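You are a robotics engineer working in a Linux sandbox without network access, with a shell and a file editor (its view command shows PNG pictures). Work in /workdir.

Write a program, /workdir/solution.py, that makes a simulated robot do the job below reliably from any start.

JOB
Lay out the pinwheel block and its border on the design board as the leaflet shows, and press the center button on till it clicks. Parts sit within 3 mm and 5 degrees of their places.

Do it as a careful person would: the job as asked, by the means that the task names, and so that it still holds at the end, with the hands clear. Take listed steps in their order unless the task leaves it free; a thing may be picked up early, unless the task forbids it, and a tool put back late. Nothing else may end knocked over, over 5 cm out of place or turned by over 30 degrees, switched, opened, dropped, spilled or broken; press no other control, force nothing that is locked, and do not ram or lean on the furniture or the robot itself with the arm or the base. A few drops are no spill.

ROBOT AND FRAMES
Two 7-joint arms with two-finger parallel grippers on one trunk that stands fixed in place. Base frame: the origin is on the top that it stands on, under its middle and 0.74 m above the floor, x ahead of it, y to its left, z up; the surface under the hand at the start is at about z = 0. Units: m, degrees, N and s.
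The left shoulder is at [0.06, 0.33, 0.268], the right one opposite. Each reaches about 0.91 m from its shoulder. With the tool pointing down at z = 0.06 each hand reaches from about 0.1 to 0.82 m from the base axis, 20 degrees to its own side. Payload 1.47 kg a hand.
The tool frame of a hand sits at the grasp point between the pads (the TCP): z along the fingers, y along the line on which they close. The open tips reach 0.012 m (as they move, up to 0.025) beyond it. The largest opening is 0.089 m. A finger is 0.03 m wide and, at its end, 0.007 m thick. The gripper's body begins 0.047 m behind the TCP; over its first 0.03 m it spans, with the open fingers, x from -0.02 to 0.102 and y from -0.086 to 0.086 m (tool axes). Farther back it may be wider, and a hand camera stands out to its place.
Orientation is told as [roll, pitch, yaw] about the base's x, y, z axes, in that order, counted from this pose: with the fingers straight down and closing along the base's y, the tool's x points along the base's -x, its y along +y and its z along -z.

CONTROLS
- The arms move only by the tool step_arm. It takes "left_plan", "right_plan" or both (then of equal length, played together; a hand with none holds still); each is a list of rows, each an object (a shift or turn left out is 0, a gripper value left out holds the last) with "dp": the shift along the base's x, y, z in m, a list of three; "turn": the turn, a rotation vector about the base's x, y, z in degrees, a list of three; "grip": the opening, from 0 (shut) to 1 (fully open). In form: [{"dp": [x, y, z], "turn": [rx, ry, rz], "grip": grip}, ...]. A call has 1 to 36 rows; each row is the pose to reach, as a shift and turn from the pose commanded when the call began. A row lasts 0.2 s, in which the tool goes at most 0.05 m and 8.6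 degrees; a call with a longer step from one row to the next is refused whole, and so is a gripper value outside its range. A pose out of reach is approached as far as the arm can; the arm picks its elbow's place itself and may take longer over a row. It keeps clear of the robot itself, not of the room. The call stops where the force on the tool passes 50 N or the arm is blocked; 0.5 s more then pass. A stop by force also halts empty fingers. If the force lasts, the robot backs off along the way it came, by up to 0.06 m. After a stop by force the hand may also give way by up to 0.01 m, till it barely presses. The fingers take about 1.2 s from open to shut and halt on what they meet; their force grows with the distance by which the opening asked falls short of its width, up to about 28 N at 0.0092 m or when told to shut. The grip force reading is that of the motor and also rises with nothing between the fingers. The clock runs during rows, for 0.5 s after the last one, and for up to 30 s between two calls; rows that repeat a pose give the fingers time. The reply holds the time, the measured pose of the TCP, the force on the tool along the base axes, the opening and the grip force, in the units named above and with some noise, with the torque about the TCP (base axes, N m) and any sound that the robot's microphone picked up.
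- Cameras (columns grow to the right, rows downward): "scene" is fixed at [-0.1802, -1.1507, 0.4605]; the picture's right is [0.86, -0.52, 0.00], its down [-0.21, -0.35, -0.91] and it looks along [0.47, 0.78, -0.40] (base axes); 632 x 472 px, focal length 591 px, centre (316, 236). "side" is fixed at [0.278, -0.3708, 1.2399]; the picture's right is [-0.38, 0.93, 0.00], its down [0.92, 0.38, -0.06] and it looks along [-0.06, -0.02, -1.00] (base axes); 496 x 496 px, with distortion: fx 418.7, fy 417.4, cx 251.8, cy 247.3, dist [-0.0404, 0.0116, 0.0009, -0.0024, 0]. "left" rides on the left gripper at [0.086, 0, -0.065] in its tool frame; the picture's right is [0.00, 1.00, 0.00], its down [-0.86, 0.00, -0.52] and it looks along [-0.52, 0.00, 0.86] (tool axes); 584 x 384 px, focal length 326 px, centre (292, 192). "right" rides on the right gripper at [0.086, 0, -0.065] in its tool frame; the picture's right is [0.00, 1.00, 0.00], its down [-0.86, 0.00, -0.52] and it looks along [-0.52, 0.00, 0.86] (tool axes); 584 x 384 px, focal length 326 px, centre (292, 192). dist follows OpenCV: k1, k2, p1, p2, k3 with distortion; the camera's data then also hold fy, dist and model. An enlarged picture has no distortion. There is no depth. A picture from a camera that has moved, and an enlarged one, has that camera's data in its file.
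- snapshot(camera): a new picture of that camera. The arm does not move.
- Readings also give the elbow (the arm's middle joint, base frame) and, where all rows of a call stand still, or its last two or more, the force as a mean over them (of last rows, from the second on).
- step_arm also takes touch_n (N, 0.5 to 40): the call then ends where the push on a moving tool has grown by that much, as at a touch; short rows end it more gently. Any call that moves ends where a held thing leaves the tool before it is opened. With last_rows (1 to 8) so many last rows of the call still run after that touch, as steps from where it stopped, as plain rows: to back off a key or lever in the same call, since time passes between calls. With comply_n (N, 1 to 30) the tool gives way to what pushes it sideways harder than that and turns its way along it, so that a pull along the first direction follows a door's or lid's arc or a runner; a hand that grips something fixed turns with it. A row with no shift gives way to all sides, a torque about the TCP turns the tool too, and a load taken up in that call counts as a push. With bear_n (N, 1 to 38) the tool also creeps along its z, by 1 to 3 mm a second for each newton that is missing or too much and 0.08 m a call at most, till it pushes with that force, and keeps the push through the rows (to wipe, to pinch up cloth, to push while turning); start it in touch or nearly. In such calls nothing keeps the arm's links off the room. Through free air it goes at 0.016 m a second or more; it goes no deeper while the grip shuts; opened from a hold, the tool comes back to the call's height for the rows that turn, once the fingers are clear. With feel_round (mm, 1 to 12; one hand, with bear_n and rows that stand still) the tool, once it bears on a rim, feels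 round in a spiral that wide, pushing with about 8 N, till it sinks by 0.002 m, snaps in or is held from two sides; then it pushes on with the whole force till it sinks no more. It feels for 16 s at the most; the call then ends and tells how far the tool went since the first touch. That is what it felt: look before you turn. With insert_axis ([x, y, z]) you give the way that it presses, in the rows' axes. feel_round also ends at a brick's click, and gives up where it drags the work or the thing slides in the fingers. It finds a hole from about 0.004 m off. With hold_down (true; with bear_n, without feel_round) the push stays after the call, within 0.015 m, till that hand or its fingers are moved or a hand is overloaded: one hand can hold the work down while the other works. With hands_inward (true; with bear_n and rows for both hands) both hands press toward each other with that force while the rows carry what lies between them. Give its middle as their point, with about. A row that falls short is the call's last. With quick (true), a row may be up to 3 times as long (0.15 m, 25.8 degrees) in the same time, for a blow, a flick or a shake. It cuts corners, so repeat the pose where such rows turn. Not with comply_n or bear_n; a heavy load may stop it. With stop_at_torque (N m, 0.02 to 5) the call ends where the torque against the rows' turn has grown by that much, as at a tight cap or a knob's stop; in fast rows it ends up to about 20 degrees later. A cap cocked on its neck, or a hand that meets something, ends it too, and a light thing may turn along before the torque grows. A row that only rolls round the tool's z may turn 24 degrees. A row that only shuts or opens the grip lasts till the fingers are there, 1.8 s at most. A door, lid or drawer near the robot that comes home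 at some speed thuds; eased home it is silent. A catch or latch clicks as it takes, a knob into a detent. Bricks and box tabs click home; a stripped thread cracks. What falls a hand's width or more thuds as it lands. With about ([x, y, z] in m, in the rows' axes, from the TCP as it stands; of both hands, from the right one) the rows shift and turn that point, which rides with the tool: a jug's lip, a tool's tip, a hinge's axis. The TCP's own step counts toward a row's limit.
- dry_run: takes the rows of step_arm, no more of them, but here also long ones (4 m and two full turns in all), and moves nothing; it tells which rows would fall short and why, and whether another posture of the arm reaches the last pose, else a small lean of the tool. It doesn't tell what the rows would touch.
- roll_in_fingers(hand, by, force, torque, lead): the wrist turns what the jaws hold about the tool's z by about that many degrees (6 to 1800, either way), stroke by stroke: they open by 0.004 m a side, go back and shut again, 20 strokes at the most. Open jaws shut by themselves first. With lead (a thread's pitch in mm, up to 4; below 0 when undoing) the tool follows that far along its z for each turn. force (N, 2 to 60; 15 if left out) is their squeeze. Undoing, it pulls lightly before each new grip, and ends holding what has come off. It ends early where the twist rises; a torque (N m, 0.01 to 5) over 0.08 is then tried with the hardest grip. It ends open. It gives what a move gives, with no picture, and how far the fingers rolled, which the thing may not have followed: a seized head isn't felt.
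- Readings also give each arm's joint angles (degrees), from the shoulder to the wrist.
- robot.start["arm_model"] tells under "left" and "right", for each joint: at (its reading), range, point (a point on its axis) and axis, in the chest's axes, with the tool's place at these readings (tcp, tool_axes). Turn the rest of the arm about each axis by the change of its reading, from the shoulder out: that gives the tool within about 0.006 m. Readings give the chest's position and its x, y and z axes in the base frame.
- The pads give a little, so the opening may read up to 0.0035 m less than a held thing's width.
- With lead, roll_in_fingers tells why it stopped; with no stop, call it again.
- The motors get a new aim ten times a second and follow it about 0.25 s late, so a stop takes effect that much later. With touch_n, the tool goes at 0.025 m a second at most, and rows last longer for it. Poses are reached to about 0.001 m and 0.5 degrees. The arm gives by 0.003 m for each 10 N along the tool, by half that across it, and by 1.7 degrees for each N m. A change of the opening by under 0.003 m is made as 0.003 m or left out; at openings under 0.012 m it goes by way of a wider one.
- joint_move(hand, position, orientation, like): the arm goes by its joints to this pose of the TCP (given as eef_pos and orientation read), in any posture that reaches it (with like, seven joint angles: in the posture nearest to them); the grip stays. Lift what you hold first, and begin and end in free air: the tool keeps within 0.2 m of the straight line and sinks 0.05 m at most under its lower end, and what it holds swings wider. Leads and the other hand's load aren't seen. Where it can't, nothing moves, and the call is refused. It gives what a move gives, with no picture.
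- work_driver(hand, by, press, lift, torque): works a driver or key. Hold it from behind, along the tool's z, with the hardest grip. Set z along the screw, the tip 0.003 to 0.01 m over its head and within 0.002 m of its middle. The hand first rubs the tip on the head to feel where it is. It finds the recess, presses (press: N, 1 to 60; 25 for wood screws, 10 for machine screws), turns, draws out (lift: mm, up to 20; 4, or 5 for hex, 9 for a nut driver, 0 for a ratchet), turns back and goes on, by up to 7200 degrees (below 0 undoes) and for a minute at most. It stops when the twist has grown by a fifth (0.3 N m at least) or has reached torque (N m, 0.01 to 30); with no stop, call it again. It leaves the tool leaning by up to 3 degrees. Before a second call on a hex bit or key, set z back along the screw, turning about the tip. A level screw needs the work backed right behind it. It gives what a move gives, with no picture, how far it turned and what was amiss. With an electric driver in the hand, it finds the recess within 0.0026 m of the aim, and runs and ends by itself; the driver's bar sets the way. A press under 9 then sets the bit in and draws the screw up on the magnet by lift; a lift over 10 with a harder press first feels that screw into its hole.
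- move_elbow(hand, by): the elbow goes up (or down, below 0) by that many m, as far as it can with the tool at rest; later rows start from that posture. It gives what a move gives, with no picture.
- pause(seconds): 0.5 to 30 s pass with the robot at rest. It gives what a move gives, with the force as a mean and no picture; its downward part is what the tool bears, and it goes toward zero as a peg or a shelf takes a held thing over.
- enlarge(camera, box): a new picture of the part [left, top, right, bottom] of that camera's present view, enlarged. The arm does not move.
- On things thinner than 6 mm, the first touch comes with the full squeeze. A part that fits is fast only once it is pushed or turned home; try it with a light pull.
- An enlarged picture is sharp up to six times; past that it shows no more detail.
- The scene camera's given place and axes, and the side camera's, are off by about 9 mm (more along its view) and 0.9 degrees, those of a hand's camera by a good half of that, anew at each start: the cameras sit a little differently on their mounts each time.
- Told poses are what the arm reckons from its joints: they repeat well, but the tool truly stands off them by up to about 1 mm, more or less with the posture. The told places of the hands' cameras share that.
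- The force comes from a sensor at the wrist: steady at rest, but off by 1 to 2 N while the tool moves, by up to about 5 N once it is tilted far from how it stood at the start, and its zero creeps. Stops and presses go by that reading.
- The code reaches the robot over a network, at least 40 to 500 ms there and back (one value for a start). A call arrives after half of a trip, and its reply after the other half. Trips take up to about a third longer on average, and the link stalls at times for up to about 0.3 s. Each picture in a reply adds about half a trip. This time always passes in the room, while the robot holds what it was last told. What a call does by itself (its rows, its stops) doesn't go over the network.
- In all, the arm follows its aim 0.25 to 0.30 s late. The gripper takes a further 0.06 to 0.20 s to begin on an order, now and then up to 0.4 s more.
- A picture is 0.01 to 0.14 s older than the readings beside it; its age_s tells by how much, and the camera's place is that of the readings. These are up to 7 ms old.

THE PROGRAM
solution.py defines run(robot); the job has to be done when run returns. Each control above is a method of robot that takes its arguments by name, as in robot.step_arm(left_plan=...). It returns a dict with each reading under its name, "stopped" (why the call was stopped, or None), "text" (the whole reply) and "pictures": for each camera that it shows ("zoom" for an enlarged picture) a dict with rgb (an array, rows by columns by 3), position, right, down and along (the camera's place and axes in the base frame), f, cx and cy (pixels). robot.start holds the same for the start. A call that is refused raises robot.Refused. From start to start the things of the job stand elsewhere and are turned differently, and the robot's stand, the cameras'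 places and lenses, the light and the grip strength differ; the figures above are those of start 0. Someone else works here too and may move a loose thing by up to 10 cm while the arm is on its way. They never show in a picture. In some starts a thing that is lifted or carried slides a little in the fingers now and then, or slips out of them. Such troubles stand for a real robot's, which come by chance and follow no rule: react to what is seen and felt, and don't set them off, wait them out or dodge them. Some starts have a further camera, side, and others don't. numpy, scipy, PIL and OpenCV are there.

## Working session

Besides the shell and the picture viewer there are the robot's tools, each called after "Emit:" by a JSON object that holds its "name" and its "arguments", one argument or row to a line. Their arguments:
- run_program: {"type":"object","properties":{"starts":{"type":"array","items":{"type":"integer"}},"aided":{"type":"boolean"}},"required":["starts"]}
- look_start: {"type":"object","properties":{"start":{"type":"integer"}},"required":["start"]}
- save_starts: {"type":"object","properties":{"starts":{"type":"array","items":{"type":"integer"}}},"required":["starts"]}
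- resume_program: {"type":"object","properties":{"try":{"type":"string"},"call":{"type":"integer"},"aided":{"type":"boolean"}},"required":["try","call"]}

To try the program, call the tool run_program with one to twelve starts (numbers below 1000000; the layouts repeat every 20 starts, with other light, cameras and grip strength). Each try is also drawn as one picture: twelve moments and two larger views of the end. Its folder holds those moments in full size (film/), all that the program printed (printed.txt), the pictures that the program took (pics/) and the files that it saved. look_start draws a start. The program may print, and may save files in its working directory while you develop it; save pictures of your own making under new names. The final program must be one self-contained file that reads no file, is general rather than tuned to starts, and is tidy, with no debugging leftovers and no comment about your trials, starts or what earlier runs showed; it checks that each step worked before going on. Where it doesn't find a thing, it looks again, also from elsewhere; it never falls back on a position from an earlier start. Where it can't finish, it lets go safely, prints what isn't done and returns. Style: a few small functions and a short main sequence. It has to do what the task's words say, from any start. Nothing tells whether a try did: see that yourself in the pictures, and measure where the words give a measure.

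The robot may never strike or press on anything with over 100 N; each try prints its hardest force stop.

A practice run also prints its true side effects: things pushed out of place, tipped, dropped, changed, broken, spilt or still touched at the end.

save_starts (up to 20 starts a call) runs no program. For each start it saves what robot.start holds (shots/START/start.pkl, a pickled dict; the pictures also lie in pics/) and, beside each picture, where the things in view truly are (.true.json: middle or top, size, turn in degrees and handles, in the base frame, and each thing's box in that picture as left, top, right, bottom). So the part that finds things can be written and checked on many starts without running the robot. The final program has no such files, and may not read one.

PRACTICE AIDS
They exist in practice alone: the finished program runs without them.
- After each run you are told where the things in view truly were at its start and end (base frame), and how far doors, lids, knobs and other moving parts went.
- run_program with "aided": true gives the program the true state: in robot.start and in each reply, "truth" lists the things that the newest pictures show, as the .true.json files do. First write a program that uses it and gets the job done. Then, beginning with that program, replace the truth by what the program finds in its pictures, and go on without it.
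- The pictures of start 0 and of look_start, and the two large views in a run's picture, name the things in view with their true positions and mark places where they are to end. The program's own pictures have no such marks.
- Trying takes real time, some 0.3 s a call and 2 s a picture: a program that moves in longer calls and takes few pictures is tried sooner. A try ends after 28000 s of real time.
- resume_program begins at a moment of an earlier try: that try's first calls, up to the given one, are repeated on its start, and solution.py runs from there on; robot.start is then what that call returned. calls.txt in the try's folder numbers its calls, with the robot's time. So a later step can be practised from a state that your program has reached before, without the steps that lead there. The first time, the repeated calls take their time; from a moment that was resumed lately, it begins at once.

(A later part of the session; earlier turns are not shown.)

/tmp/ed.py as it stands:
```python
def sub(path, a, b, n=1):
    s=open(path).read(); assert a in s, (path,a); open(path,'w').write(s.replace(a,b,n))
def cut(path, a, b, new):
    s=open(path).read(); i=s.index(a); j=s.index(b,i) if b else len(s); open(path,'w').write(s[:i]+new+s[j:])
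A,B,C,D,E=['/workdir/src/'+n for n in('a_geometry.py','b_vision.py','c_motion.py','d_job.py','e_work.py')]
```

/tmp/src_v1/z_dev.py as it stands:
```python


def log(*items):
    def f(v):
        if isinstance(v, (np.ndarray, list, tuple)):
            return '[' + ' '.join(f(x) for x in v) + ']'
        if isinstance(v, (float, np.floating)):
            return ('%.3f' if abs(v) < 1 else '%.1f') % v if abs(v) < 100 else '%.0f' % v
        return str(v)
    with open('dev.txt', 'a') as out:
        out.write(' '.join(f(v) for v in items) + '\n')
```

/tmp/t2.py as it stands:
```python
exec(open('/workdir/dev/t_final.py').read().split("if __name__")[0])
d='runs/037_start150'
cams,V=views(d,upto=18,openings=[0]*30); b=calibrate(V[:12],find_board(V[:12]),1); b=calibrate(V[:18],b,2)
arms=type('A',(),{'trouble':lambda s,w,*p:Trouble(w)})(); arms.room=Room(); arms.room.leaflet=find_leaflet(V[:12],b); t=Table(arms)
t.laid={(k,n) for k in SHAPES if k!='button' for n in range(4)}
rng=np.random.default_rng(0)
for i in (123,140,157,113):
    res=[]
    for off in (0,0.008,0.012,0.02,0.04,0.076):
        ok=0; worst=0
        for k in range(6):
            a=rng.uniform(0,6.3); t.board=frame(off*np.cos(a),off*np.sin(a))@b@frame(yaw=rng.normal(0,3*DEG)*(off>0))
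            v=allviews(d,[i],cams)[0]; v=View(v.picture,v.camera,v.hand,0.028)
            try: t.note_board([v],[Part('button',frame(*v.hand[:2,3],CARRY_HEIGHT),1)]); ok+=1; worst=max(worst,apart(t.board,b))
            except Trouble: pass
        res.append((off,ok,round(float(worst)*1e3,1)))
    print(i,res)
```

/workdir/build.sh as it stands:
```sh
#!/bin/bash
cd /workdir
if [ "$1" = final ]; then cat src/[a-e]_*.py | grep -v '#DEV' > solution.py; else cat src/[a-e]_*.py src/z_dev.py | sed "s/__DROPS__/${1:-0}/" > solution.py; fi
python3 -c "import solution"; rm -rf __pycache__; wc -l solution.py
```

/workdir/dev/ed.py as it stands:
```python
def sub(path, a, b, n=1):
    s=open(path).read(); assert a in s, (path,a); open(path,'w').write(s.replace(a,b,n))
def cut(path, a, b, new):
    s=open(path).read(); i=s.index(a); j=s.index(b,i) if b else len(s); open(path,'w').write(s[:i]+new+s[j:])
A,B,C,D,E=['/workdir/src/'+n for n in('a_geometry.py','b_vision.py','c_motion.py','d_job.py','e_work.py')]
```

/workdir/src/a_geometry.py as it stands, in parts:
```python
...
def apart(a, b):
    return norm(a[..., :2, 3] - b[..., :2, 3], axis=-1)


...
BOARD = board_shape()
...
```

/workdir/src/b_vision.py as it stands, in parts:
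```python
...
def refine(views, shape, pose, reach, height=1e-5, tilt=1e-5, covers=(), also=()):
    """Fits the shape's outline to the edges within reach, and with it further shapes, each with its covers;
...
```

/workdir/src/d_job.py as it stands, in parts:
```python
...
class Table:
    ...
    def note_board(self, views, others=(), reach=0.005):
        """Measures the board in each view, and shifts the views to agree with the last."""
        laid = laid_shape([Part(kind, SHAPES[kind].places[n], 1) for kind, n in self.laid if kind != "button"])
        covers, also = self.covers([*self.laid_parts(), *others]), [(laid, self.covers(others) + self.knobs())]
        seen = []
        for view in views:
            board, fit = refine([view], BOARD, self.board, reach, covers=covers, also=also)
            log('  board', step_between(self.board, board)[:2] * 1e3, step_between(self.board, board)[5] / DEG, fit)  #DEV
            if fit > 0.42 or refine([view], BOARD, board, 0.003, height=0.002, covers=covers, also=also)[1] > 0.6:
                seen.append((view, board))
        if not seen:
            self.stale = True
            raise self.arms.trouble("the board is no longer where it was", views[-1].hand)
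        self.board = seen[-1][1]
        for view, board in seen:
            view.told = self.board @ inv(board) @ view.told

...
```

```bash
cd /workdir && python3 - <<'E'
exec(open('/workdir/dev/ed.py').read())
sub(D,'''            if fit > 0.42 or refine([view], BOARD, board, 0.003, height=0.002, covers=covers, also=also)[1] > 0.6:
''','''            free, free_fit = refine([view], BOARD, board, 0.003, height=0.002, covers=covers, also=also)
            if fit > 0.42 or (free_fit > 0.6 and apart(free, board) < 0.002):
''')
E
sed -i 's/range(6)/range(14)/' /tmp/t2.py; time python3 /tmp/t2.py
```

```text
123 [(0, 14, 1.0), (0.008, 14, 1.3), (0.012, 9, 1.8), (0.02, 0, 0.0), (0.04, 0, 0.0), (0.076, 0, 0.0)]
140 [(0, 14, 0.7), (0.008, 14, 1.8), (0.012, 12, 2.3), (0.02, 0, 0.0), (0.04, 0, 0.0), (0.076, 0, 0.0)]
157 [(0, 14, 0.8), (0.008, 14, 1.1), (0.012, 10, 1.8), (0.02, 0, 0.0), (0.04, 0, 0.0), (0.076, 0, 0.0)]
113 [(0, 14, 0.8), (0.008, 13, 0.8), (0.012, 5, 10.0), (0.02, 0, 0.0), (0.04, 0, 0.0), (0.076, 0, 0.0)]
real	1m6.373s
user	1m5.512s
sys	0m0.671s
```

```bash
cd /workdir && ./build.sh final && grep -nE "DEV| log\(|Spy|dev_" solution.py; awk 'length>120' solution.py; python3 -m pyflakes solution.py 2>/dev/null; python3 -c "import ast;ast.parse(open('solution.py').read())"; diff final_036.py solution.py; cp solution.py final_041.py; rm -rf src_bak_041; cp -r src src_bak_041; md5sum solution.py
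```

```text
1291 solution.py
6a7
> from contextlib import suppress
275a277,283
>     def in_front(self, solid):
>         """The corner points of as much of a convex solid as lies in front of the camera."""
>         depth = (solid - self.pose[:3, 3]) @ self.pose[:3, 2] - 0.01
>         a, b = np.nonzero((depth[:, None] > 0) & (depth <= 0))
>         cuts = solid[a] + (solid[b] - solid[a]) * (depth[a] / (depth[a] - depth[b]))[:, None]
>         return np.vstack([solid[depth > 0], cuts])
> 
279c287
<         for solid in [*self.fingers, *covers]:
---
>         for solid in filter(len, map(self.in_front, [*self.fingers, *covers])):
742,744c750
<         twist = np.clip(twist, 40 * DEG, 320 * DEG)
<         end = from_polar(self.hand, np.array([0.37, bearing, HIGH, twist, 0]))
<         side = -np.sign(SHOULDERS[self.hand][1])
---
>         twist, side = np.clip(twist, 40 * DEG, 320 * DEG), -np.sign(SHOULDERS[self.hand][1])
746,751c752,759
<         try:
<             self.call("joint_move", hand=self.hand, position=end[:3, 3].tolist(),
<                       orientation=[0, 0, yaw_of(end) / DEG], like=like)
<             self.aims[self.hand] = self.pose
<         except self.robot.Refused:
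<             self.travel(end)
---
>         for radius in (0.37, 0.38, 0.36, 0.39):
>             end = from_polar(self.hand, np.array([radius, bearing, HIGH, twist, 0]))
>             with suppress(self.robot.Refused):
>                 self.call("joint_move", hand=self.hand, position=end[:3, 3].tolist(),
>                           orientation=[0, 0, yaw_of(end) / DEG], like=like)
>                 self.aims[self.hand] = self.pose
>                 return
>         self.travel(end)
904,905c912,917
<         fits = [(view, *refine([view], BOARD, self.board, reach, covers=covers, also=also)) for view in views]
<         seen = [(view, board) for view, board, fit in fits if fit > 0.42]
---
>         seen = []
>         for view in views:
>             board, fit = refine([view], BOARD, self.board, reach, covers=covers, also=also)
>             free, free_fit = refine([view], BOARD, board, 0.003, height=0.002, covers=covers, also=also)
>             if fit > 0.42 or (free_fit > 0.6 and apart(free, board) < 0.002):
>                 seen.append((view, board))
908c920
<             raise Trouble("the board is no longer where it was")
---
>             raise self.arms.trouble("the board is no longer where it was", views[-1].hand)
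6452c0e564db4ae8511a90b0d3d31f67  solution.py
```

Emit:
{"name": "run_program", "arguments": {
  "starts": [150,161,162,163,165,169,170,172,174,178,179]
}}

```text
start 150: the program ran to its end; ended at 861 s after 589 calls; force stops 0; side effects: none; picture: runs/041_start150/film.png
truly, at the start (base frame, m): design board middle [0.367, 0.01, 0.014], turned -85.0 degrees; red triangle patch middle [0.108, 0.194, 0.012], turned 116.0 degrees; red triangle patch middle [0.319, 0.236, 0.012], turned 97.0 degrees; red triangle patch middle [0.441, 0.231, 0.012], turned -63.0 degrees; red triangle patch middle [0.459, 0.269, 0.012], turned 78.0 degrees; black triangle patch middle [0.285, -0.223, 0.012], turned -105.0 degrees; black triangle patch middle [0.131, -0.203, 0.012], turned -150.0 degrees; black triangle patch middle [0.439, -0.22, 0.012], turned -107.0 degrees; black triangle patch middle [0.404, -0.25, 0.012], turned 87.0 degrees; orange border strip middle [0.296, 0.363, 0.012], turned -89.0 degrees; orange border strip middle [0.308, 0.439, 0.012], turned -94.0 degrees; orange border strip middle [0.268, -0.331, 0.012], turned -99.0 degrees; orange border strip middle [0.308, -0.412, 0.012], turned -86.0 degrees; black corner square middle [0.421, 0.516, 0.012], turned 103.0 degrees; black corner square middle [0.475, 0.393, 0.012], turned -118.0 degrees; black corner square middle [0.436, -0.342, 0.012], turned 2.0 degrees
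truly, at the end (base frame, m): design board middle [0.367, 0.009, 0.014], turned -85.0 degrees; red triangle patch middle [0.33, -0.031, 0.021], turned -175.0 degrees; red triangle patch middle [0.326, 0.046, 0.021], turned 94.0 degrees; red triangle patch middle [0.408, -0.028, 0.021], turned -85.0 degrees; red triangle patch middle [0.405, 0.05, 0.021], turned 4.0 degrees; black triangle patch middle [0.402, 0.053, 0.021], turned 5.0 degrees; black triangle patch middle [0.332, -0.034, 0.021], turned -176.0 degrees; black triangle patch middle [0.411, -0.025, 0.021], turned -85.0 degrees; black triangle patch middle [0.324, 0.044, 0.021], turned 95.0 degrees; orange border strip middle [0.359, 0.11, 0.021], turned -85.0 degrees; orange border strip middle [0.468, 0.018, 0.021], turned -176.0 degrees; orange border strip middle [0.266, 0.002, 0.021], turned 5.0 degrees; orange border strip middle [0.375, -0.091, 0.021], turned -86.0 degrees; black corner square middle [0.258, 0.102, 0.021], turned 94.0 degrees; black corner square middle [0.46, 0.119, 0.021], turned -85.0 degrees; black corner square middle [0.274, -0.1, 0.021], turned 4.0 degrees
Trouble: the orange strip slid in the fingers
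Done: all parts sit in their places and the button clicked.

start 161: the program ran to its end; ended at 873 s after 595 calls; force stops 0; side effects: none; picture: runs/041_start161/film.png
truly, at the start (base frame, m): design board middle [0.316, 0.012, 0.014], turned -89.0 degrees; red triangle patch middle [0.183, 0.27, 0.012], turned -172.0 degrees; red triangle patch middle [0.307, 0.242, 0.012], turned -124.0 degrees; red triangle patch middle [0.43, 0.228, 0.012], turned -70.0 degrees; red triangle patch middle [0.438, 0.249, 0.012], turned 86.0 degrees; black triangle patch middle [0.318, -0.203, 0.012], turned -79.0 degrees; black triangle patch middle [0.17, -0.24, 0.012], turned -10.0 degrees; black triangle patch middle [0.453, -0.207, 0.012], turned -107.0 degrees; black triangle patch middle [0.428, -0.225, 0.012], turned 85.0 degrees; orange border strip middle [0.323, 0.364, 0.012], turned -105.0 degrees; orange border strip middle [0.225, 0.497, 0.012], turned 54.0 degrees; orange border strip middle [0.343, -0.317, 0.012], turned -96.0 degrees; orange border strip middle [0.369, -0.412, 0.012], turned 74.0 degrees; black corner square middle [0.501, 0.366, 0.012], turned -105.0 degrees; black corner square middle [0.476, 0.487, 0.012], turned 60.0 degrees; black corner square middle [0.593, -0.309, 0.012], turned -119.0 degrees
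truly, at the end (base frame, m): design board middle [0.316, 0.015, 0.014], turned -89.0 degrees; red triangle patch middle [0.355, 0.053, 0.021], turned 2.0 degrees; red triangle patch middle [0.276, -0.024, 0.021], turned -179.0 degrees; red triangle patch middle [0.355, -0.025, 0.021], turned -89.0 degrees; red triangle patch middle [0.277, 0.054, 0.021], turned 92.0 degrees; black triangle patch middle [0.353, 0.056, 0.021], turned 1.0 degrees; black triangle patch middle [0.358, -0.022, 0.021], turned -88.0 degrees; black triangle patch middle [0.279, -0.027, 0.021], turned -179.0 degrees; black triangle patch middle [0.275, 0.051, 0.021], turned 92.0 degrees; orange border strip middle [0.417, 0.017, 0.021], turned -179.0 degrees; orange border strip middle [0.313, 0.117, 0.021], turned 91.0 degrees; orange border strip middle [0.319, -0.086, 0.021], turned -89.0 degrees; orange border strip middle [0.215, 0.012, 0.021], turned 1.0 degrees; black corner square middle [0.414, 0.119, 0.021], turned -89.0 degrees; black corner square middle [0.212, 0.113, 0.021], turned 91.0 degrees; black corner square middle [0.419, -0.084, 0.021], turned -89.0 degrees
Trouble: the red triangle slid in the fingers
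Trouble: the black triangle slid in the fingers
Trouble: the fingers missed the orange strip
Trouble: the part slipped out of the fingers
Done: all parts sit in their places and the button clicked.

start 162: the program ran to its end; ended at 903 s after 666 calls; force stops 0; side effects: none; picture: runs/041_start162/film.png
truly, at the start (base frame, m): design board middle [0.342, 0.003, 0.014], turned -90.0 degrees; red triangle patch middle [0.206, 0.242, 0.012], turned -82.0 degrees; red triangle patch middle [0.313, 0.288, 0.012], turned 82.0 degrees; red triangle patch middle [0.45, 0.209, 0.012], turned -88.0 degrees; red triangle patch middle [0.442, 0.287, 0.012], turned 81.0 degrees; black triangle patch middle [0.307, -0.226, 0.012], turned -98.0 degrees; black triangle patch middle [0.159, -0.231, 0.012], turned 5.0 degrees; black triangle patch middle [0.637, -0.182, 0.012], turned -49.0 degrees; black triangle patch middle [0.484, -0.217, 0.012], turned 84.0 degrees; orange border strip middle [0.391, 0.376, 0.012], turned -90.0 degrees; orange border strip middle [0.109, 0.435, 0.012], turned -83.0 degrees; orange border strip middle [0.308, -0.326, 0.012], turned -99.0 degrees; orange border strip middle [0.31, -0.41, 0.012], turned -89.0 degrees; black corner square middle [0.321, 0.502, 0.012], turned -3.0 degrees; black corner square middle [0.519, 0.519, 0.012], turned 144.0 degrees; black corner square middle [0.456, -0.317, 0.012], turned 77.0 degrees
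truly, at the end (base frame, m): design board middle [0.342, 0.003, 0.014], turned -90.0 degrees; red triangle patch middle [0.302, -0.034, 0.021], turned 180.0 degrees; red triangle patch middle [0.382, 0.041, 0.021], turned 0.0 degrees; red triangle patch middle [0.379, -0.037, 0.021], turned -90.0 degrees; red triangle patch middle [0.304, 0.044, 0.021], turned 90.0 degrees; black triangle patch middle [0.382, -0.035, 0.021], turned -90.0 degrees; black triangle patch middle [0.301, 0.041, 0.021], turned 90.0 degrees; black triangle patch middle [0.379, 0.043, 0.021], turned 0.0 degrees; black triangle patch middle [0.305, -0.037, 0.021], turned -180.0 degrees; orange border strip middle [0.341, 0.105, 0.021], turned -90.0 degrees; orange border strip middle [0.443, 0.004, 0.021], turned -180.0 degrees; orange border strip middle [0.343, -0.098, 0.021], turned -90.0 degrees; orange border strip middle [0.24, 0.003, 0.021], turned -180.0 degrees; black corner square middle [0.24, 0.105, 0.021], turned 0.0 degrees; black corner square middle [0.443, 0.105, 0.021], turned 90.0 degrees; black corner square middle [0.24, -0.098, 0.021], turned 90.0 degrees
Done: all parts sit in their places and the button clicked.

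start 163: the program ran to its end; ended at 1189 s after 759 calls; force stops 0; side effects: none; picture: runs/041_start163/film.png
truly, at the start (base frame, m): design board middle [0.339, -0.075, 0.014], turned -87.0 degrees; red triangle patch middle [0.155, 0.171, 0.012], turned 17.0 degrees; red triangle patch middle [0.272, 0.187, 0.012], turned 57.0 degrees; red triangle patch middle [0.412, 0.144, 0.012], turned -74.0 degrees; red triangle patch middle [0.428, 0.178, 0.012], turned 100.0 degrees; black triangle patch middle [0.272, -0.279, 0.012], turned -90.0 degrees; black triangle patch middle [0.062, -0.178, 0.012], turned -169.0 degrees; black triangle patch middle [0.46, -0.295, 0.012], turned -85.0 degrees; black triangle patch middle [0.406, -0.314, 0.012], turned 81.0 degrees; orange border strip middle [0.201, 0.354, 0.012], turned -76.0 degrees; orange border strip middle [0.544, 0.386, 0.012], turned -160.0 degrees; orange border strip middle [0.275, -0.406, 0.012], turned -90.0 degrees; orange border strip middle [0.159, -0.496, 0.012], turned 79.0 degrees; black corner square middle [0.376, 0.273, 0.012], turned -4.0 degrees; black corner square middle [0.369, 0.419, 0.012], turned 155.0 degrees; black corner square middle [0.382, -0.507, 0.012], turned 110.0 degrees
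truly, at the end (base frame, m): design board middle [0.339, -0.073, 0.014], turned -88.0 degrees; red triangle patch middle [0.3, -0.114, 0.021], turned -178.0 degrees; red triangle patch middle [0.378, -0.034, 0.021], turned 2.0 degrees; red triangle patch middle [0.378, -0.113, 0.021], turned -88.0 degrees; red triangle patch middle [0.299, -0.034, 0.021], turned 92.0 degrees; black triangle patch middle [0.303, -0.116, 0.021], turned -178.0 degrees; black triangle patch middle [0.297, -0.037, 0.021], turned 92.0 degrees; black triangle patch middle [0.381, -0.11, 0.021], turned -87.0 degrees; black triangle patch middle [0.375, -0.032, 0.021], turned 2.0 degrees; orange border strip middle [0.238, -0.077, 0.021], turned 2.0 degrees; orange border strip middle [0.334, 0.028, 0.021], turned -88.0 degrees; orange border strip middle [0.342, -0.176, 0.021], turned -88.0 degrees; orange border strip middle [0.441, -0.069, 0.021], turned -178.0 degrees; black corner square middle [0.436, 0.033, 0.021], turned 2.0 degrees; black corner square middle [0.233, 0.023, 0.021], turned 93.0 degrees; black corner square middle [0.242, -0.179, 0.021], turned -178.0 degrees
Trouble: the red triangle slid in the fingers
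Trouble: the part slipped out of the fingers
Trouble: the part slipped out of the fingers
Trouble: the black square slid in the fingers
Trouble: the fingers missed the button
Done: all parts sit in their places and the button clicked.

start 165: the program ran to its end; ended at 857 s after 501 calls; force stops 0; side effects: none; picture: runs/041_start165/film.png
truly, at the start (base frame, m): design board middle [0.33, -0.277, 0.014], turned -85.0 degrees; red triangle patch middle [0.143, -0.02, 0.012], turned 46.0 degrees; red triangle patch middle [0.276, -0.03, 0.012], turned 100.0 degrees; red triangle patch middle [0.452, -0.061, 0.012], turned -94.0 degrees; red triangle patch middle [0.569, 0.12, 0.012], turned -29.0 degrees; black triangle patch middle [0.305, -0.491, 0.012], turned -75.0 degrees; black triangle patch middle [0.11, -0.512, 0.012], turned -132.0 degrees; black triangle patch middle [0.536, -0.578, 0.012], turned -180.0 degrees; black triangle patch middle [0.436, -0.509, 0.012], turned -174.0 degrees; orange border strip middle [0.281, 0.077, 0.012], turned -92.0 degrees; orange border strip middle [0.317, 0.188, 0.012], turned -56.0 degrees; orange border strip middle [0.312, -0.627, 0.012], turned -91.0 degrees; orange border strip middle [0.288, -0.714, 0.012], turned -88.0 degrees; black corner square middle [0.456, 0.149, 0.012], turned 142.0 degrees; black corner square middle [0.466, 0.033, 0.012], turned -86.0 degrees; black corner square middle [0.651, -0.585, 0.012], turned -160.0 degrees
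truly, at the end (base frame, m): design board middle [0.33, -0.277, 0.014], turned -85.0 degrees; red triangle patch middle [0.293, -0.318, 0.021], turned -175.0 degrees; red triangle patch middle [0.289, -0.239, 0.021], turned 95.0 degrees; red triangle patch middle [0.371, -0.313, 0.021], turned -85.0 degrees; red triangle patch middle [0.367, -0.235, 0.021], turned 5.0 degrees; black triangle patch middle [0.364, -0.233, 0.021], turned 5.0 degrees; black triangle patch middle [0.374, -0.311, 0.021], turned -85.0 degrees; black triangle patch middle [0.286, -0.243, 0.021], turned 95.0 degrees; black triangle patch middle [0.296, -0.32, 0.021], turned -175.0 degrees; orange border strip middle [0.229, -0.286, 0.021], turned 5.0 degrees; orange border strip middle [0.321, -0.175, 0.021], turned -85.0 degrees; orange border strip middle [0.339, -0.378, 0.021], turned -85.0 degrees; orange border strip middle [0.431, -0.268, 0.021], turned -175.0 degrees; black corner square middle [0.238, -0.386, 0.021], turned -175.0 degrees; black corner square middle [0.422, -0.166, 0.021], turned -85.0 degrees; black corner square middle [0.22, -0.184, 0.021], turned 5.0 degrees
Trouble: the fingers missed the red triangle
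Done: all parts sit in their places and the button clicked.

start 169: the program ran to its end; ended at 680 s after 474 calls; force stops 0; side effects: none; picture: runs/041_start169/film.png
truly, at the start (base frame, m): design board middle [0.318, -0.281, 0.014], turned -99.0 degrees; red triangle patch middle [0.188, -0.054, 0.012], turned 9.0 degrees; red triangle patch middle [0.294, -0.043, 0.012], turned 97.0 degrees; red triangle patch middle [0.411, -0.06, 0.012], turned -75.0 degrees; red triangle patch middle [0.442, -0.043, 0.012], turned 83.0 degrees; black triangle patch middle [0.31, -0.504, 0.012], turned -108.0 degrees; black triangle patch middle [0.118, -0.533, 0.012], turned -63.0 degrees; black triangle patch middle [0.42, -0.502, 0.012], turned -87.0 degrees; black triangle patch middle [0.562, -0.566, 0.012], turned 62.0 degrees; orange border strip middle [0.313, 0.057, 0.012], turned -99.0 degrees; orange border strip middle [0.3, 0.137, 0.012], turned -90.0 degrees; orange border strip middle [0.32, -0.612, 0.012], turned -98.0 degrees; orange border strip middle [0.338, -0.69, 0.012], turned -88.0 degrees; black corner square middle [0.502, 0.208, 0.012], turned -81.0 degrees; black corner square middle [0.174, 0.189, 0.012], turned 169.0 degrees; black corner square middle [0.46, -0.599, 0.012], turned -167.0 degrees
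truly, at the end (base frame, m): design board middle [0.318, -0.281, 0.014], turned -99.0 degrees; red triangle patch middle [0.364, -0.25, 0.021], turned -9.0 degrees; red triangle patch middle [0.288, -0.236, 0.021], turned 81.0 degrees; red triangle patch middle [0.35, -0.327, 0.021], turned -99.0 degrees; red triangle patch middle [0.273, -0.312, 0.021], turned 171.0 degrees; black triangle patch middle [0.353, -0.324, 0.021], turned -99.0 degrees; black triangle patch middle [0.285, -0.237, 0.021], turned 81.0 degrees; black triangle patch middle [0.362, -0.246, 0.021], turned -9.0 degrees; black triangle patch middle [0.275, -0.315, 0.021], turned 171.0 degrees; orange border strip middle [0.333, -0.18, 0.021], turned -99.0 degrees; orange border strip middle [0.218, -0.265, 0.021], turned 171.0 degrees; orange border strip middle [0.303, -0.381, 0.021], turned -99.0 degrees; orange border strip middle [0.419, -0.297, 0.021], turned -9.0 degrees; black corner square middle [0.203, -0.366, 0.021], turned -9.0 degrees; black corner square middle [0.434, -0.195, 0.021], turned 81.0 degrees; black corner square middle [0.234, -0.165, 0.021], turned -99.0 degrees
Done: all parts sit in their places and the button clicked.

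start 170: the program ran to its end; ended at 824 s after 486 calls; force stops 0; side effects: none; picture: runs/041_start170/film.png
truly, at the start (base frame, m): design board middle [0.367, 0.01, 0.014], turned -85.0 degrees; red triangle patch middle [0.108, 0.194, 0.012], turned 116.0 degrees; red triangle patch middle [0.319, 0.236, 0.012], turned 97.0 degrees; red triangle patch middle [0.441, 0.231, 0.012], turned -63.0 degrees; red triangle patch middle [0.459, 0.269, 0.012], turned 78.0 degrees; black triangle patch middle [0.285, -0.223, 0.012], turned -105.0 degrees; black triangle patch middle [0.131, -0.203, 0.012], turned -150.0 degrees; black triangle patch middle [0.439, -0.22, 0.012], turned -107.0 degrees; black triangle patch middle [0.405, -0.249, 0.012], turned 87.0 degrees; orange border strip middle [0.296, 0.363, 0.012], turned -89.0 degrees; orange border strip middle [0.308, 0.44, 0.012], turned -94.0 degrees; orange border strip middle [0.268, -0.331, 0.012], turned -99.0 degrees; orange border strip middle [0.308, -0.412, 0.012], turned -86.0 degrees; black corner square middle [0.421, 0.516, 0.012], turned 104.0 degrees; black corner square middle [0.475, 0.394, 0.012], turned -118.0 degrees; black corner square middle [0.436, -0.341, 0.012], turned 2.0 degrees
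truly, at the end (base frame, m): design board middle [0.367, 0.01, 0.014], turned -86.0 degrees; red triangle patch middle [0.33, -0.031, 0.021], turned -176.0 degrees; red triangle patch middle [0.326, 0.047, 0.021], turned 94.0 degrees; red triangle patch middle [0.408, -0.028, 0.021], turned -85.0 degrees; red triangle patch middle [0.404, 0.05, 0.021], turned 4.0 degrees; black triangle patch middle [0.402, 0.053, 0.021], turned 4.0 degrees; black triangle patch middle [0.332, -0.033, 0.021], turned -176.0 degrees; black triangle patch middle [0.41, -0.024, 0.021], turned -86.0 degrees; black triangle patch middle [0.324, 0.044, 0.021], turned 94.0 degrees; orange border strip middle [0.359, 0.11, 0.021], turned -86.0 degrees; orange border strip middle [0.468, 0.017, 0.021], turned -176.0 degrees; orange border strip middle [0.266, 0.002, 0.021], turned 4.0 degrees; orange border strip middle [0.375, -0.092, 0.021], turned -85.0 degrees; black corner square middle [0.258, 0.103, 0.021], turned 94.0 degrees; black corner square middle [0.46, 0.118, 0.021], turned -85.0 degrees; black corner square middle [0.274, -0.1, 0.021], turned 4.0 degrees
Trouble: the fingers missed the red triangle
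Trouble: the black triangle slid in the fingers
Done: all parts sit in their places and the button clicked.

start 172: the program ran to its end; ended at 925 s after 524 calls; force stops 0; side effects: none; picture: runs/041_start172/film.png
truly, at the start (base frame, m): design board middle [0.332, 0.034, 0.014], turned -92.0 degrees; red triangle patch middle [0.271, 0.236, 0.012], turned -101.0 degrees; red triangle patch middle [0.329, 0.245, 0.012], turned 98.0 degrees; red triangle patch middle [0.441, 0.246, 0.012], turned 56.0 degrees; red triangle patch middle [0.178, 0.503, 0.012], turned 158.0 degrees; black triangle patch middle [0.322, -0.215, 0.012], turned -89.0 degrees; black triangle patch middle [0.203, -0.213, 0.012], turned -20.0 degrees; black triangle patch middle [0.46, -0.204, 0.012], turned -107.0 degrees; black triangle patch middle [0.46, -0.235, 0.012], turned 83.0 degrees; orange border strip middle [0.287, 0.4, 0.012], turned -93.0 degrees; orange border strip middle [0.553, 0.464, 0.012], turned 174.0 degrees; orange border strip middle [0.294, -0.328, 0.012], turned -95.0 degrees; orange border strip middle [0.31, -0.41, 0.012], turned -89.0 degrees; black corner square middle [0.419, 0.393, 0.012], turned -70.0 degrees; black corner square middle [0.393, 0.558, 0.012], turned -178.0 degrees; black corner square middle [0.568, -0.338, 0.012], turned -61.0 degrees
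truly, at the end (base frame, m): design board middle [0.332, 0.034, 0.014], turned -92.0 degrees; red triangle patch middle [0.369, -0.008, 0.021], turned -92.0 degrees; red triangle patch middle [0.296, 0.075, 0.021], turned 88.0 degrees; red triangle patch middle [0.373, 0.07, 0.021], turned -2.0 degrees; red triangle patch middle [0.29, -0.003, 0.021], turned 179.0 degrees; black triangle patch middle [0.371, 0.073, 0.021], turned -2.0 degrees; black triangle patch middle [0.293, 0.073, 0.021], turned 88.0 degrees; black triangle patch middle [0.372, -0.005, 0.021], turned -92.0 degrees; black triangle patch middle [0.293, -0.006, 0.021], turned 178.0 degrees; orange border strip middle [0.335, 0.135, 0.021], turned -92.0 degrees; orange border strip middle [0.434, 0.03, 0.021], turned 178.0 degrees; orange border strip middle [0.231, 0.037, 0.021], turned 178.0 degrees; orange border strip middle [0.329, -0.067, 0.021], turned -92.0 degrees; black corner square middle [0.437, 0.132, 0.021], turned -92.0 degrees; black corner square middle [0.234, 0.138, 0.021], turned 178.0 degrees; black corner square middle [0.43, -0.071, 0.021], turned -92.0 degrees
Trouble: the red triangle slid in the fingers
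Trouble: the button slid in the fingers
Done: all parts sit in their places and the button clicked.

start 174: the program ran to its end; ended at 1257 s after 834 calls; force stops 0; side effects: none; picture: runs/041_start174/film.png
truly, at the start (base frame, m): design board middle [0.343, 0.012, 0.014], turned -85.0 degrees; red triangle patch middle [0.27, 0.229, 0.012], turned -97.0 degrees; red triangle patch middle [0.249, 0.269, 0.012], turned 107.0 degrees; red triangle patch middle [0.422, 0.225, 0.012], turned -81.0 degrees; red triangle patch middle [0.415, 0.27, 0.012], turned 96.0 degrees; black triangle patch middle [0.359, -0.233, 0.012], turned -88.0 degrees; black triangle patch middle [0.224, -0.224, 0.012], turned 125.0 degrees; black triangle patch middle [0.469, -0.212, 0.012], turned -102.0 degrees; black triangle patch middle [0.649, -0.245, 0.012], turned -61.0 degrees; orange border strip middle [0.281, 0.361, 0.012], turned -94.0 degrees; orange border strip middle [0.223, 0.51, 0.012], turned 0.0 degrees; orange border strip middle [0.281, -0.321, 0.012], turned -90.0 degrees; orange border strip middle [0.247, -0.411, 0.012], turned -85.0 degrees; black corner square middle [0.519, 0.489, 0.012], turned 165.0 degrees; black corner square middle [0.432, 0.406, 0.012], turned -58.0 degrees; black corner square middle [0.411, -0.4, 0.012], turned -4.0 degrees
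truly, at the end (base frame, m): design board middle [0.343, 0.012, 0.014], turned -85.0 degrees; red triangle patch middle [0.381, 0.053, 0.021], turned 5.0 degrees; red triangle patch middle [0.303, 0.048, 0.021], turned 95.0 degrees; red triangle patch middle [0.385, -0.025, 0.021], turned -85.0 degrees; red triangle patch middle [0.307, -0.03, 0.021], turned -175.0 degrees; black triangle patch middle [0.378, 0.056, 0.021], turned 5.0 degrees; black triangle patch middle [0.3, 0.046, 0.021], turned 95.0 degrees; black triangle patch middle [0.388, -0.022, 0.021], turned -85.0 degrees; black triangle patch middle [0.31, -0.032, 0.021], turned -175.0 degrees; orange border strip middle [0.243, 0.002, 0.021], turned -175.0 degrees; orange border strip middle [0.335, 0.113, 0.021], turned -84.0 degrees; orange border strip middle [0.353, -0.089, 0.021], turned -85.0 degrees; orange border strip middle [0.445, 0.021, 0.021], turned 5.0 degrees; black corner square middle [0.435, 0.123, 0.021], turned -175.0 degrees; black corner square middle [0.233, 0.104, 0.021], turned -85.0 degrees; black corner square middle [0.454, -0.079, 0.021], turned 5.0 degrees
Trouble: the red triangle slid in the fingers
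Trouble: the red triangle does not go into its place
Trouble: the orange strip slid in the fingers
Trouble: the part slipped out of the fingers
Trouble: the black square slid in the fingers
Done: all parts sit in their places and the button clicked.

start 178: the program ran to its end; ended at 1009 s after 771 calls; force stops 0; side effects: none; picture: runs/041_start178/film.png
truly, at the start (base frame, m): design board middle [0.378, 0.004, 0.014], turned -92.0 degrees; red triangle patch middle [0.28, 0.262, 0.012], turned -100.0 degrees; red triangle patch middle [0.304, 0.241, 0.012], turned 72.0 degrees; red triangle patch middle [0.446, 0.218, 0.012], turned -87.0 degrees; red triangle patch middle [0.452, 0.297, 0.012], turned 69.0 degrees; black triangle patch middle [0.307, -0.209, 0.012], turned -93.0 degrees; black triangle patch middle [0.102, -0.096, 0.012], turned 89.0 degrees; black triangle patch middle [0.463, -0.226, 0.012], turned -78.0 degrees; black triangle patch middle [0.458, -0.268, 0.012], turned 91.0 degrees; orange border strip middle [0.281, 0.352, 0.012], turned -95.0 degrees; orange border strip middle [0.349, 0.435, 0.012], turned -96.0 degrees; orange border strip middle [0.323, -0.32, 0.012], turned -85.0 degrees; orange border strip middle [0.226, -0.408, 0.012], turned 82.0 degrees; black corner square middle [0.528, 0.394, 0.012], turned -71.0 degrees; black corner square middle [0.226, 0.527, 0.012], turned 72.0 degrees; black corner square middle [0.66, -0.212, 0.012], turned -174.0 degrees
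truly, at the end (base frame, m): design board middle [0.378, 0.003, 0.014], turned -92.0 degrees; red triangle patch middle [0.336, -0.033, 0.021], turned 178.0 degrees; red triangle patch middle [0.342, 0.045, 0.021], turned 88.0 degrees; red triangle patch middle [0.415, -0.038, 0.021], turned -92.0 degrees; red triangle patch middle [0.42, 0.04, 0.021], turned -2.0 degrees; black triangle patch middle [0.417, 0.043, 0.021], turned -2.0 degrees; black triangle patch middle [0.339, 0.042, 0.021], turned 88.0 degrees; black triangle patch middle [0.417, -0.036, 0.021], turned -92.0 degrees; black triangle patch middle [0.338, -0.036, 0.021], turned 177.0 degrees; orange border strip middle [0.48, 0.0, 0.021], turned 178.0 degrees; orange border strip middle [0.382, 0.105, 0.021], turned -92.0 degrees; orange border strip middle [0.374, -0.098, 0.021], turned -92.0 degrees; orange border strip middle [0.277, 0.007, 0.021], turned 178.0 degrees; black corner square middle [0.483, 0.101, 0.021], turned -92.0 degrees; black corner square middle [0.281, 0.109, 0.021], turned -2.0 degrees; black corner square middle [0.273, -0.095, 0.021], turned 178.0 degrees
Trouble: the orange strip slid in the fingers
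Trouble: the black square does not go into its place
Trouble: the black square slid in the fingers
Done: all parts sit in their places and the button clicked.

start 179: the program ran to its end; ended at 924 s after 569 calls; force stops 0; side effects: none; picture: runs/041_start179/film.png
truly, at the start (base frame, m): design board middle [0.317, 0.071, 0.014], turned -83.0 degrees; red triangle patch middle [0.207, 0.289, 0.012], turned -112.0 degrees; red triangle patch middle [0.239, 0.332, 0.012], turned 88.0 degrees; red triangle patch middle [0.362, 0.322, 0.012], turned -90.0 degrees; red triangle patch middle [0.423, 0.325, 0.012], turned 103.0 degrees; black triangle patch middle [0.286, -0.14, 0.012], turned -87.0 degrees; black triangle patch middle [0.102, -0.159, 0.012], turned -16.0 degrees; black triangle patch middle [0.434, -0.154, 0.012], turned -81.0 degrees; black triangle patch middle [0.587, -0.279, 0.012], turned 40.0 degrees; orange border strip middle [0.171, 0.415, 0.012], turned -88.0 degrees; orange border strip middle [0.551, 0.495, 0.012], turned -26.0 degrees; orange border strip middle [0.296, -0.258, 0.012], turned -113.0 degrees; orange border strip middle [0.223, -0.364, 0.012], turned 93.0 degrees; black corner square middle [0.32, 0.494, 0.012], turned -177.0 degrees; black corner square middle [0.231, 0.534, 0.012], turned 166.0 degrees; black corner square middle [0.554, -0.168, 0.012], turned 125.0 degrees
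truly, at the end (base frame, m): design board middle [0.317, 0.071, 0.014], turned -83.0 degrees; red triangle patch middle [0.282, 0.028, 0.021], turned -173.0 degrees; red triangle patch middle [0.353, 0.112, 0.021], turned 7.0 degrees; red triangle patch middle [0.359, 0.035, 0.021], turned -83.0 degrees; red triangle patch middle [0.274, 0.106, 0.021], turned 97.0 degrees; black triangle patch middle [0.284, 0.025, 0.021], turned -173.0 degrees; black triangle patch middle [0.362, 0.038, 0.021], turned -83.0 degrees; black triangle patch middle [0.35, 0.115, 0.021], turned 7.0 degrees; black triangle patch middle [0.273, 0.103, 0.021], turned 97.0 degrees; orange border strip middle [0.33, -0.031, 0.021], turned -83.0 degrees; orange border strip middle [0.418, 0.083, 0.021], turned 7.0 degrees; orange border strip middle [0.217, 0.058, 0.021], turned -173.0 degrees; orange border strip middle [0.305, 0.172, 0.021], turned -83.0 degrees; black corner square middle [0.204, 0.159, 0.021], turned 96.0 degrees; black corner square middle [0.406, 0.184, 0.021], turned 97.0 degrees; black corner square middle [0.431, -0.017, 0.021], turned 97.0 degrees
Trouble: the black triangle is no longer where it was
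Trouble: the orange strip slid in the fingers
Done: all parts sit in their places and the button clicked.
```

```bash
cd /workdir && python3 dev/t_final.py runs/041_start*; for d in runs/041_start*; do echo $d $(grep -oiE "thud[a-z]*|snap\b|crack[a-z]*" $d/calls.txt | sort | uniq -c | tr '\n' ' '); done; grep -hiE "thud|heard|sound" runs/041_start163/calls.txt | head; md5sum solution.py final_041.py; ls runs/041_start163
```

```text
runs/041_start150 squares [np.float64(1.2), np.float64(0.5), np.float64(1.1), np.float64(0.8)] button 0.5 max 1.5 True
runs/041_start161 squares [np.float64(1.0), np.float64(0.9), np.float64(1.0), np.float64(0.9)] button 0.4 max 1.5 True
runs/041_start162 squares [np.float64(1.5), np.float64(0.8), np.float64(1.1), np.float64(1.2)] button 0.7 max 1.7 True
runs/041_start163 squares [np.float64(0.6), np.float64(1.1), np.float64(0.9), np.float64(0.6)] button 1.8 max 1.8 True
runs/041_start165 squares [np.float64(0.6), np.float64(0.5), np.float64(1.1), np.float64(0.8)] button 0.5 max 1.1 True
runs/041_start169 squares [np.float64(0.7), np.float64(0.4), np.float64(0.9), np.float64(0.6)] button 0.5 max 1.2 True
runs/041_start170 squares [np.float64(0.7), np.float64(0.7), np.float64(0.6), np.float64(1.3)] button 0.7 max 2.0 True
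runs/041_start172 squares [np.float64(0.5), np.float64(0.5), np.float64(0.5), np.float64(1.8)] button 0.5 max 1.8 True
runs/041_start174 squares [np.float64(1.5), np.float64(0.9), np.float64(1.3), np.float64(0.6)] button 0.2 max 1.5 True
runs/041_start178 squares [np.float64(1.1), np.float64(0.8), np.float64(1.0), np.float64(1.3)] button 0.5 max 2.1 True
runs/041_start179 squares [np.float64(1.5), np.float64(1.7), np.float64(0.0), np.float64(0.2)] button 0.5 max 2.2 True
runs/041_start150
runs/041_start161
runs/041_start162
runs/041_start163
runs/041_start165
runs/041_start169
runs/041_start170
runs/041_start172
runs/041_start174
runs/041_start178
runs/041_start179
6452c0e564db4ae8511a90b0d3d31f67  solution.py
6452c0e564db4ae8511a90b0d3d31f67  final_041.py
calls.txt
film
film.png
pics
printed.txt
solution.py
```

View /tmp/a.png

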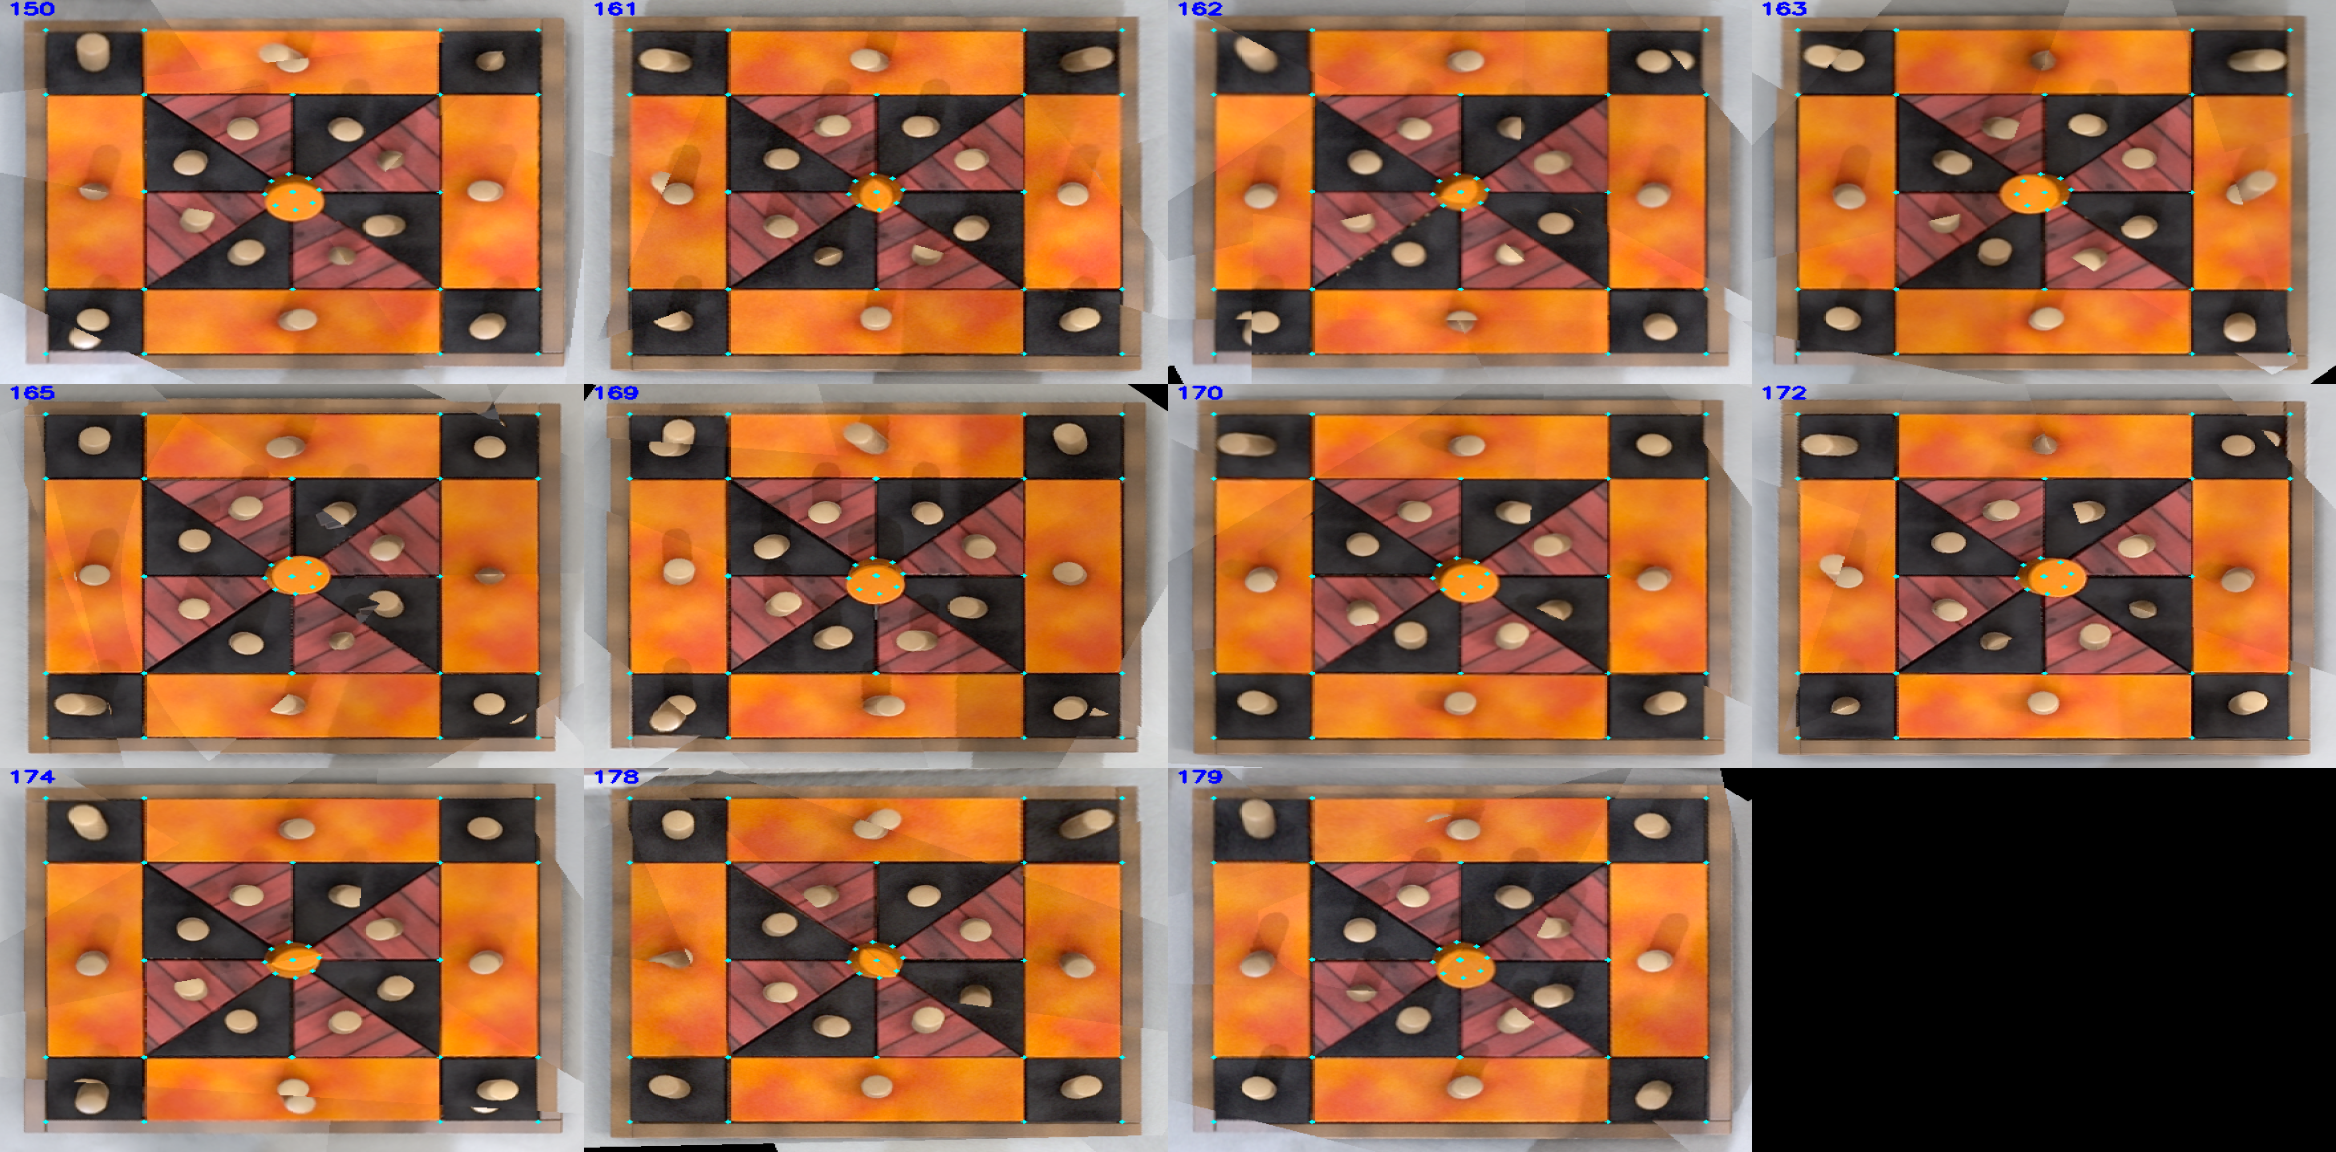

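```bash
cd /workdir && cmp solution.py runs/041_start179/solution.py && echo same-as-run; grep -nE "open\(|pickle|json|truth|imwrite|DEV|dev_|Spy|[Tt]rial|start [0-9]|earlier" solution.py; grep -nE "^(import|from) " solution.py; grep -n "print(" solution.py; cat runs/041_start*/printed.txt | sed -E 's/the (red|black|orange) (triangle|strip|square)|the button/X/' | sort | uniq -c
```

```text
same-as-run
6:from collections import namedtuple
7:from contextlib import suppress
9:import cv2
10:import numpy as np
11:from numpy.linalg import inv, norm
12:from scipy.ndimage import gaussian_filter1d
13:from scipy.optimize import least_squares, linear_sum_assignment
14:from scipy.spatial import KDTree
15:from scipy.spatial.transform import Rotation
191:def footprint(kind, pose):
982:        points = footprint(kind, poses)
985:            others = KDTree(np.vstack([footprint(part.kind, part.pose) for part in self.loose]))
1271:            print(type(trouble).__name__ + ":", trouble)
1291:    print(job.report())
     11 Done: all parts sit in their places and X clicked.
      2 Trouble: X does not go into its place
      1 Trouble: X is no longer where it was
     14 Trouble: X slid in the fingers
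      4 Trouble: the fingers missed X
      4 Trouble: the part slipped out of the fingers
```

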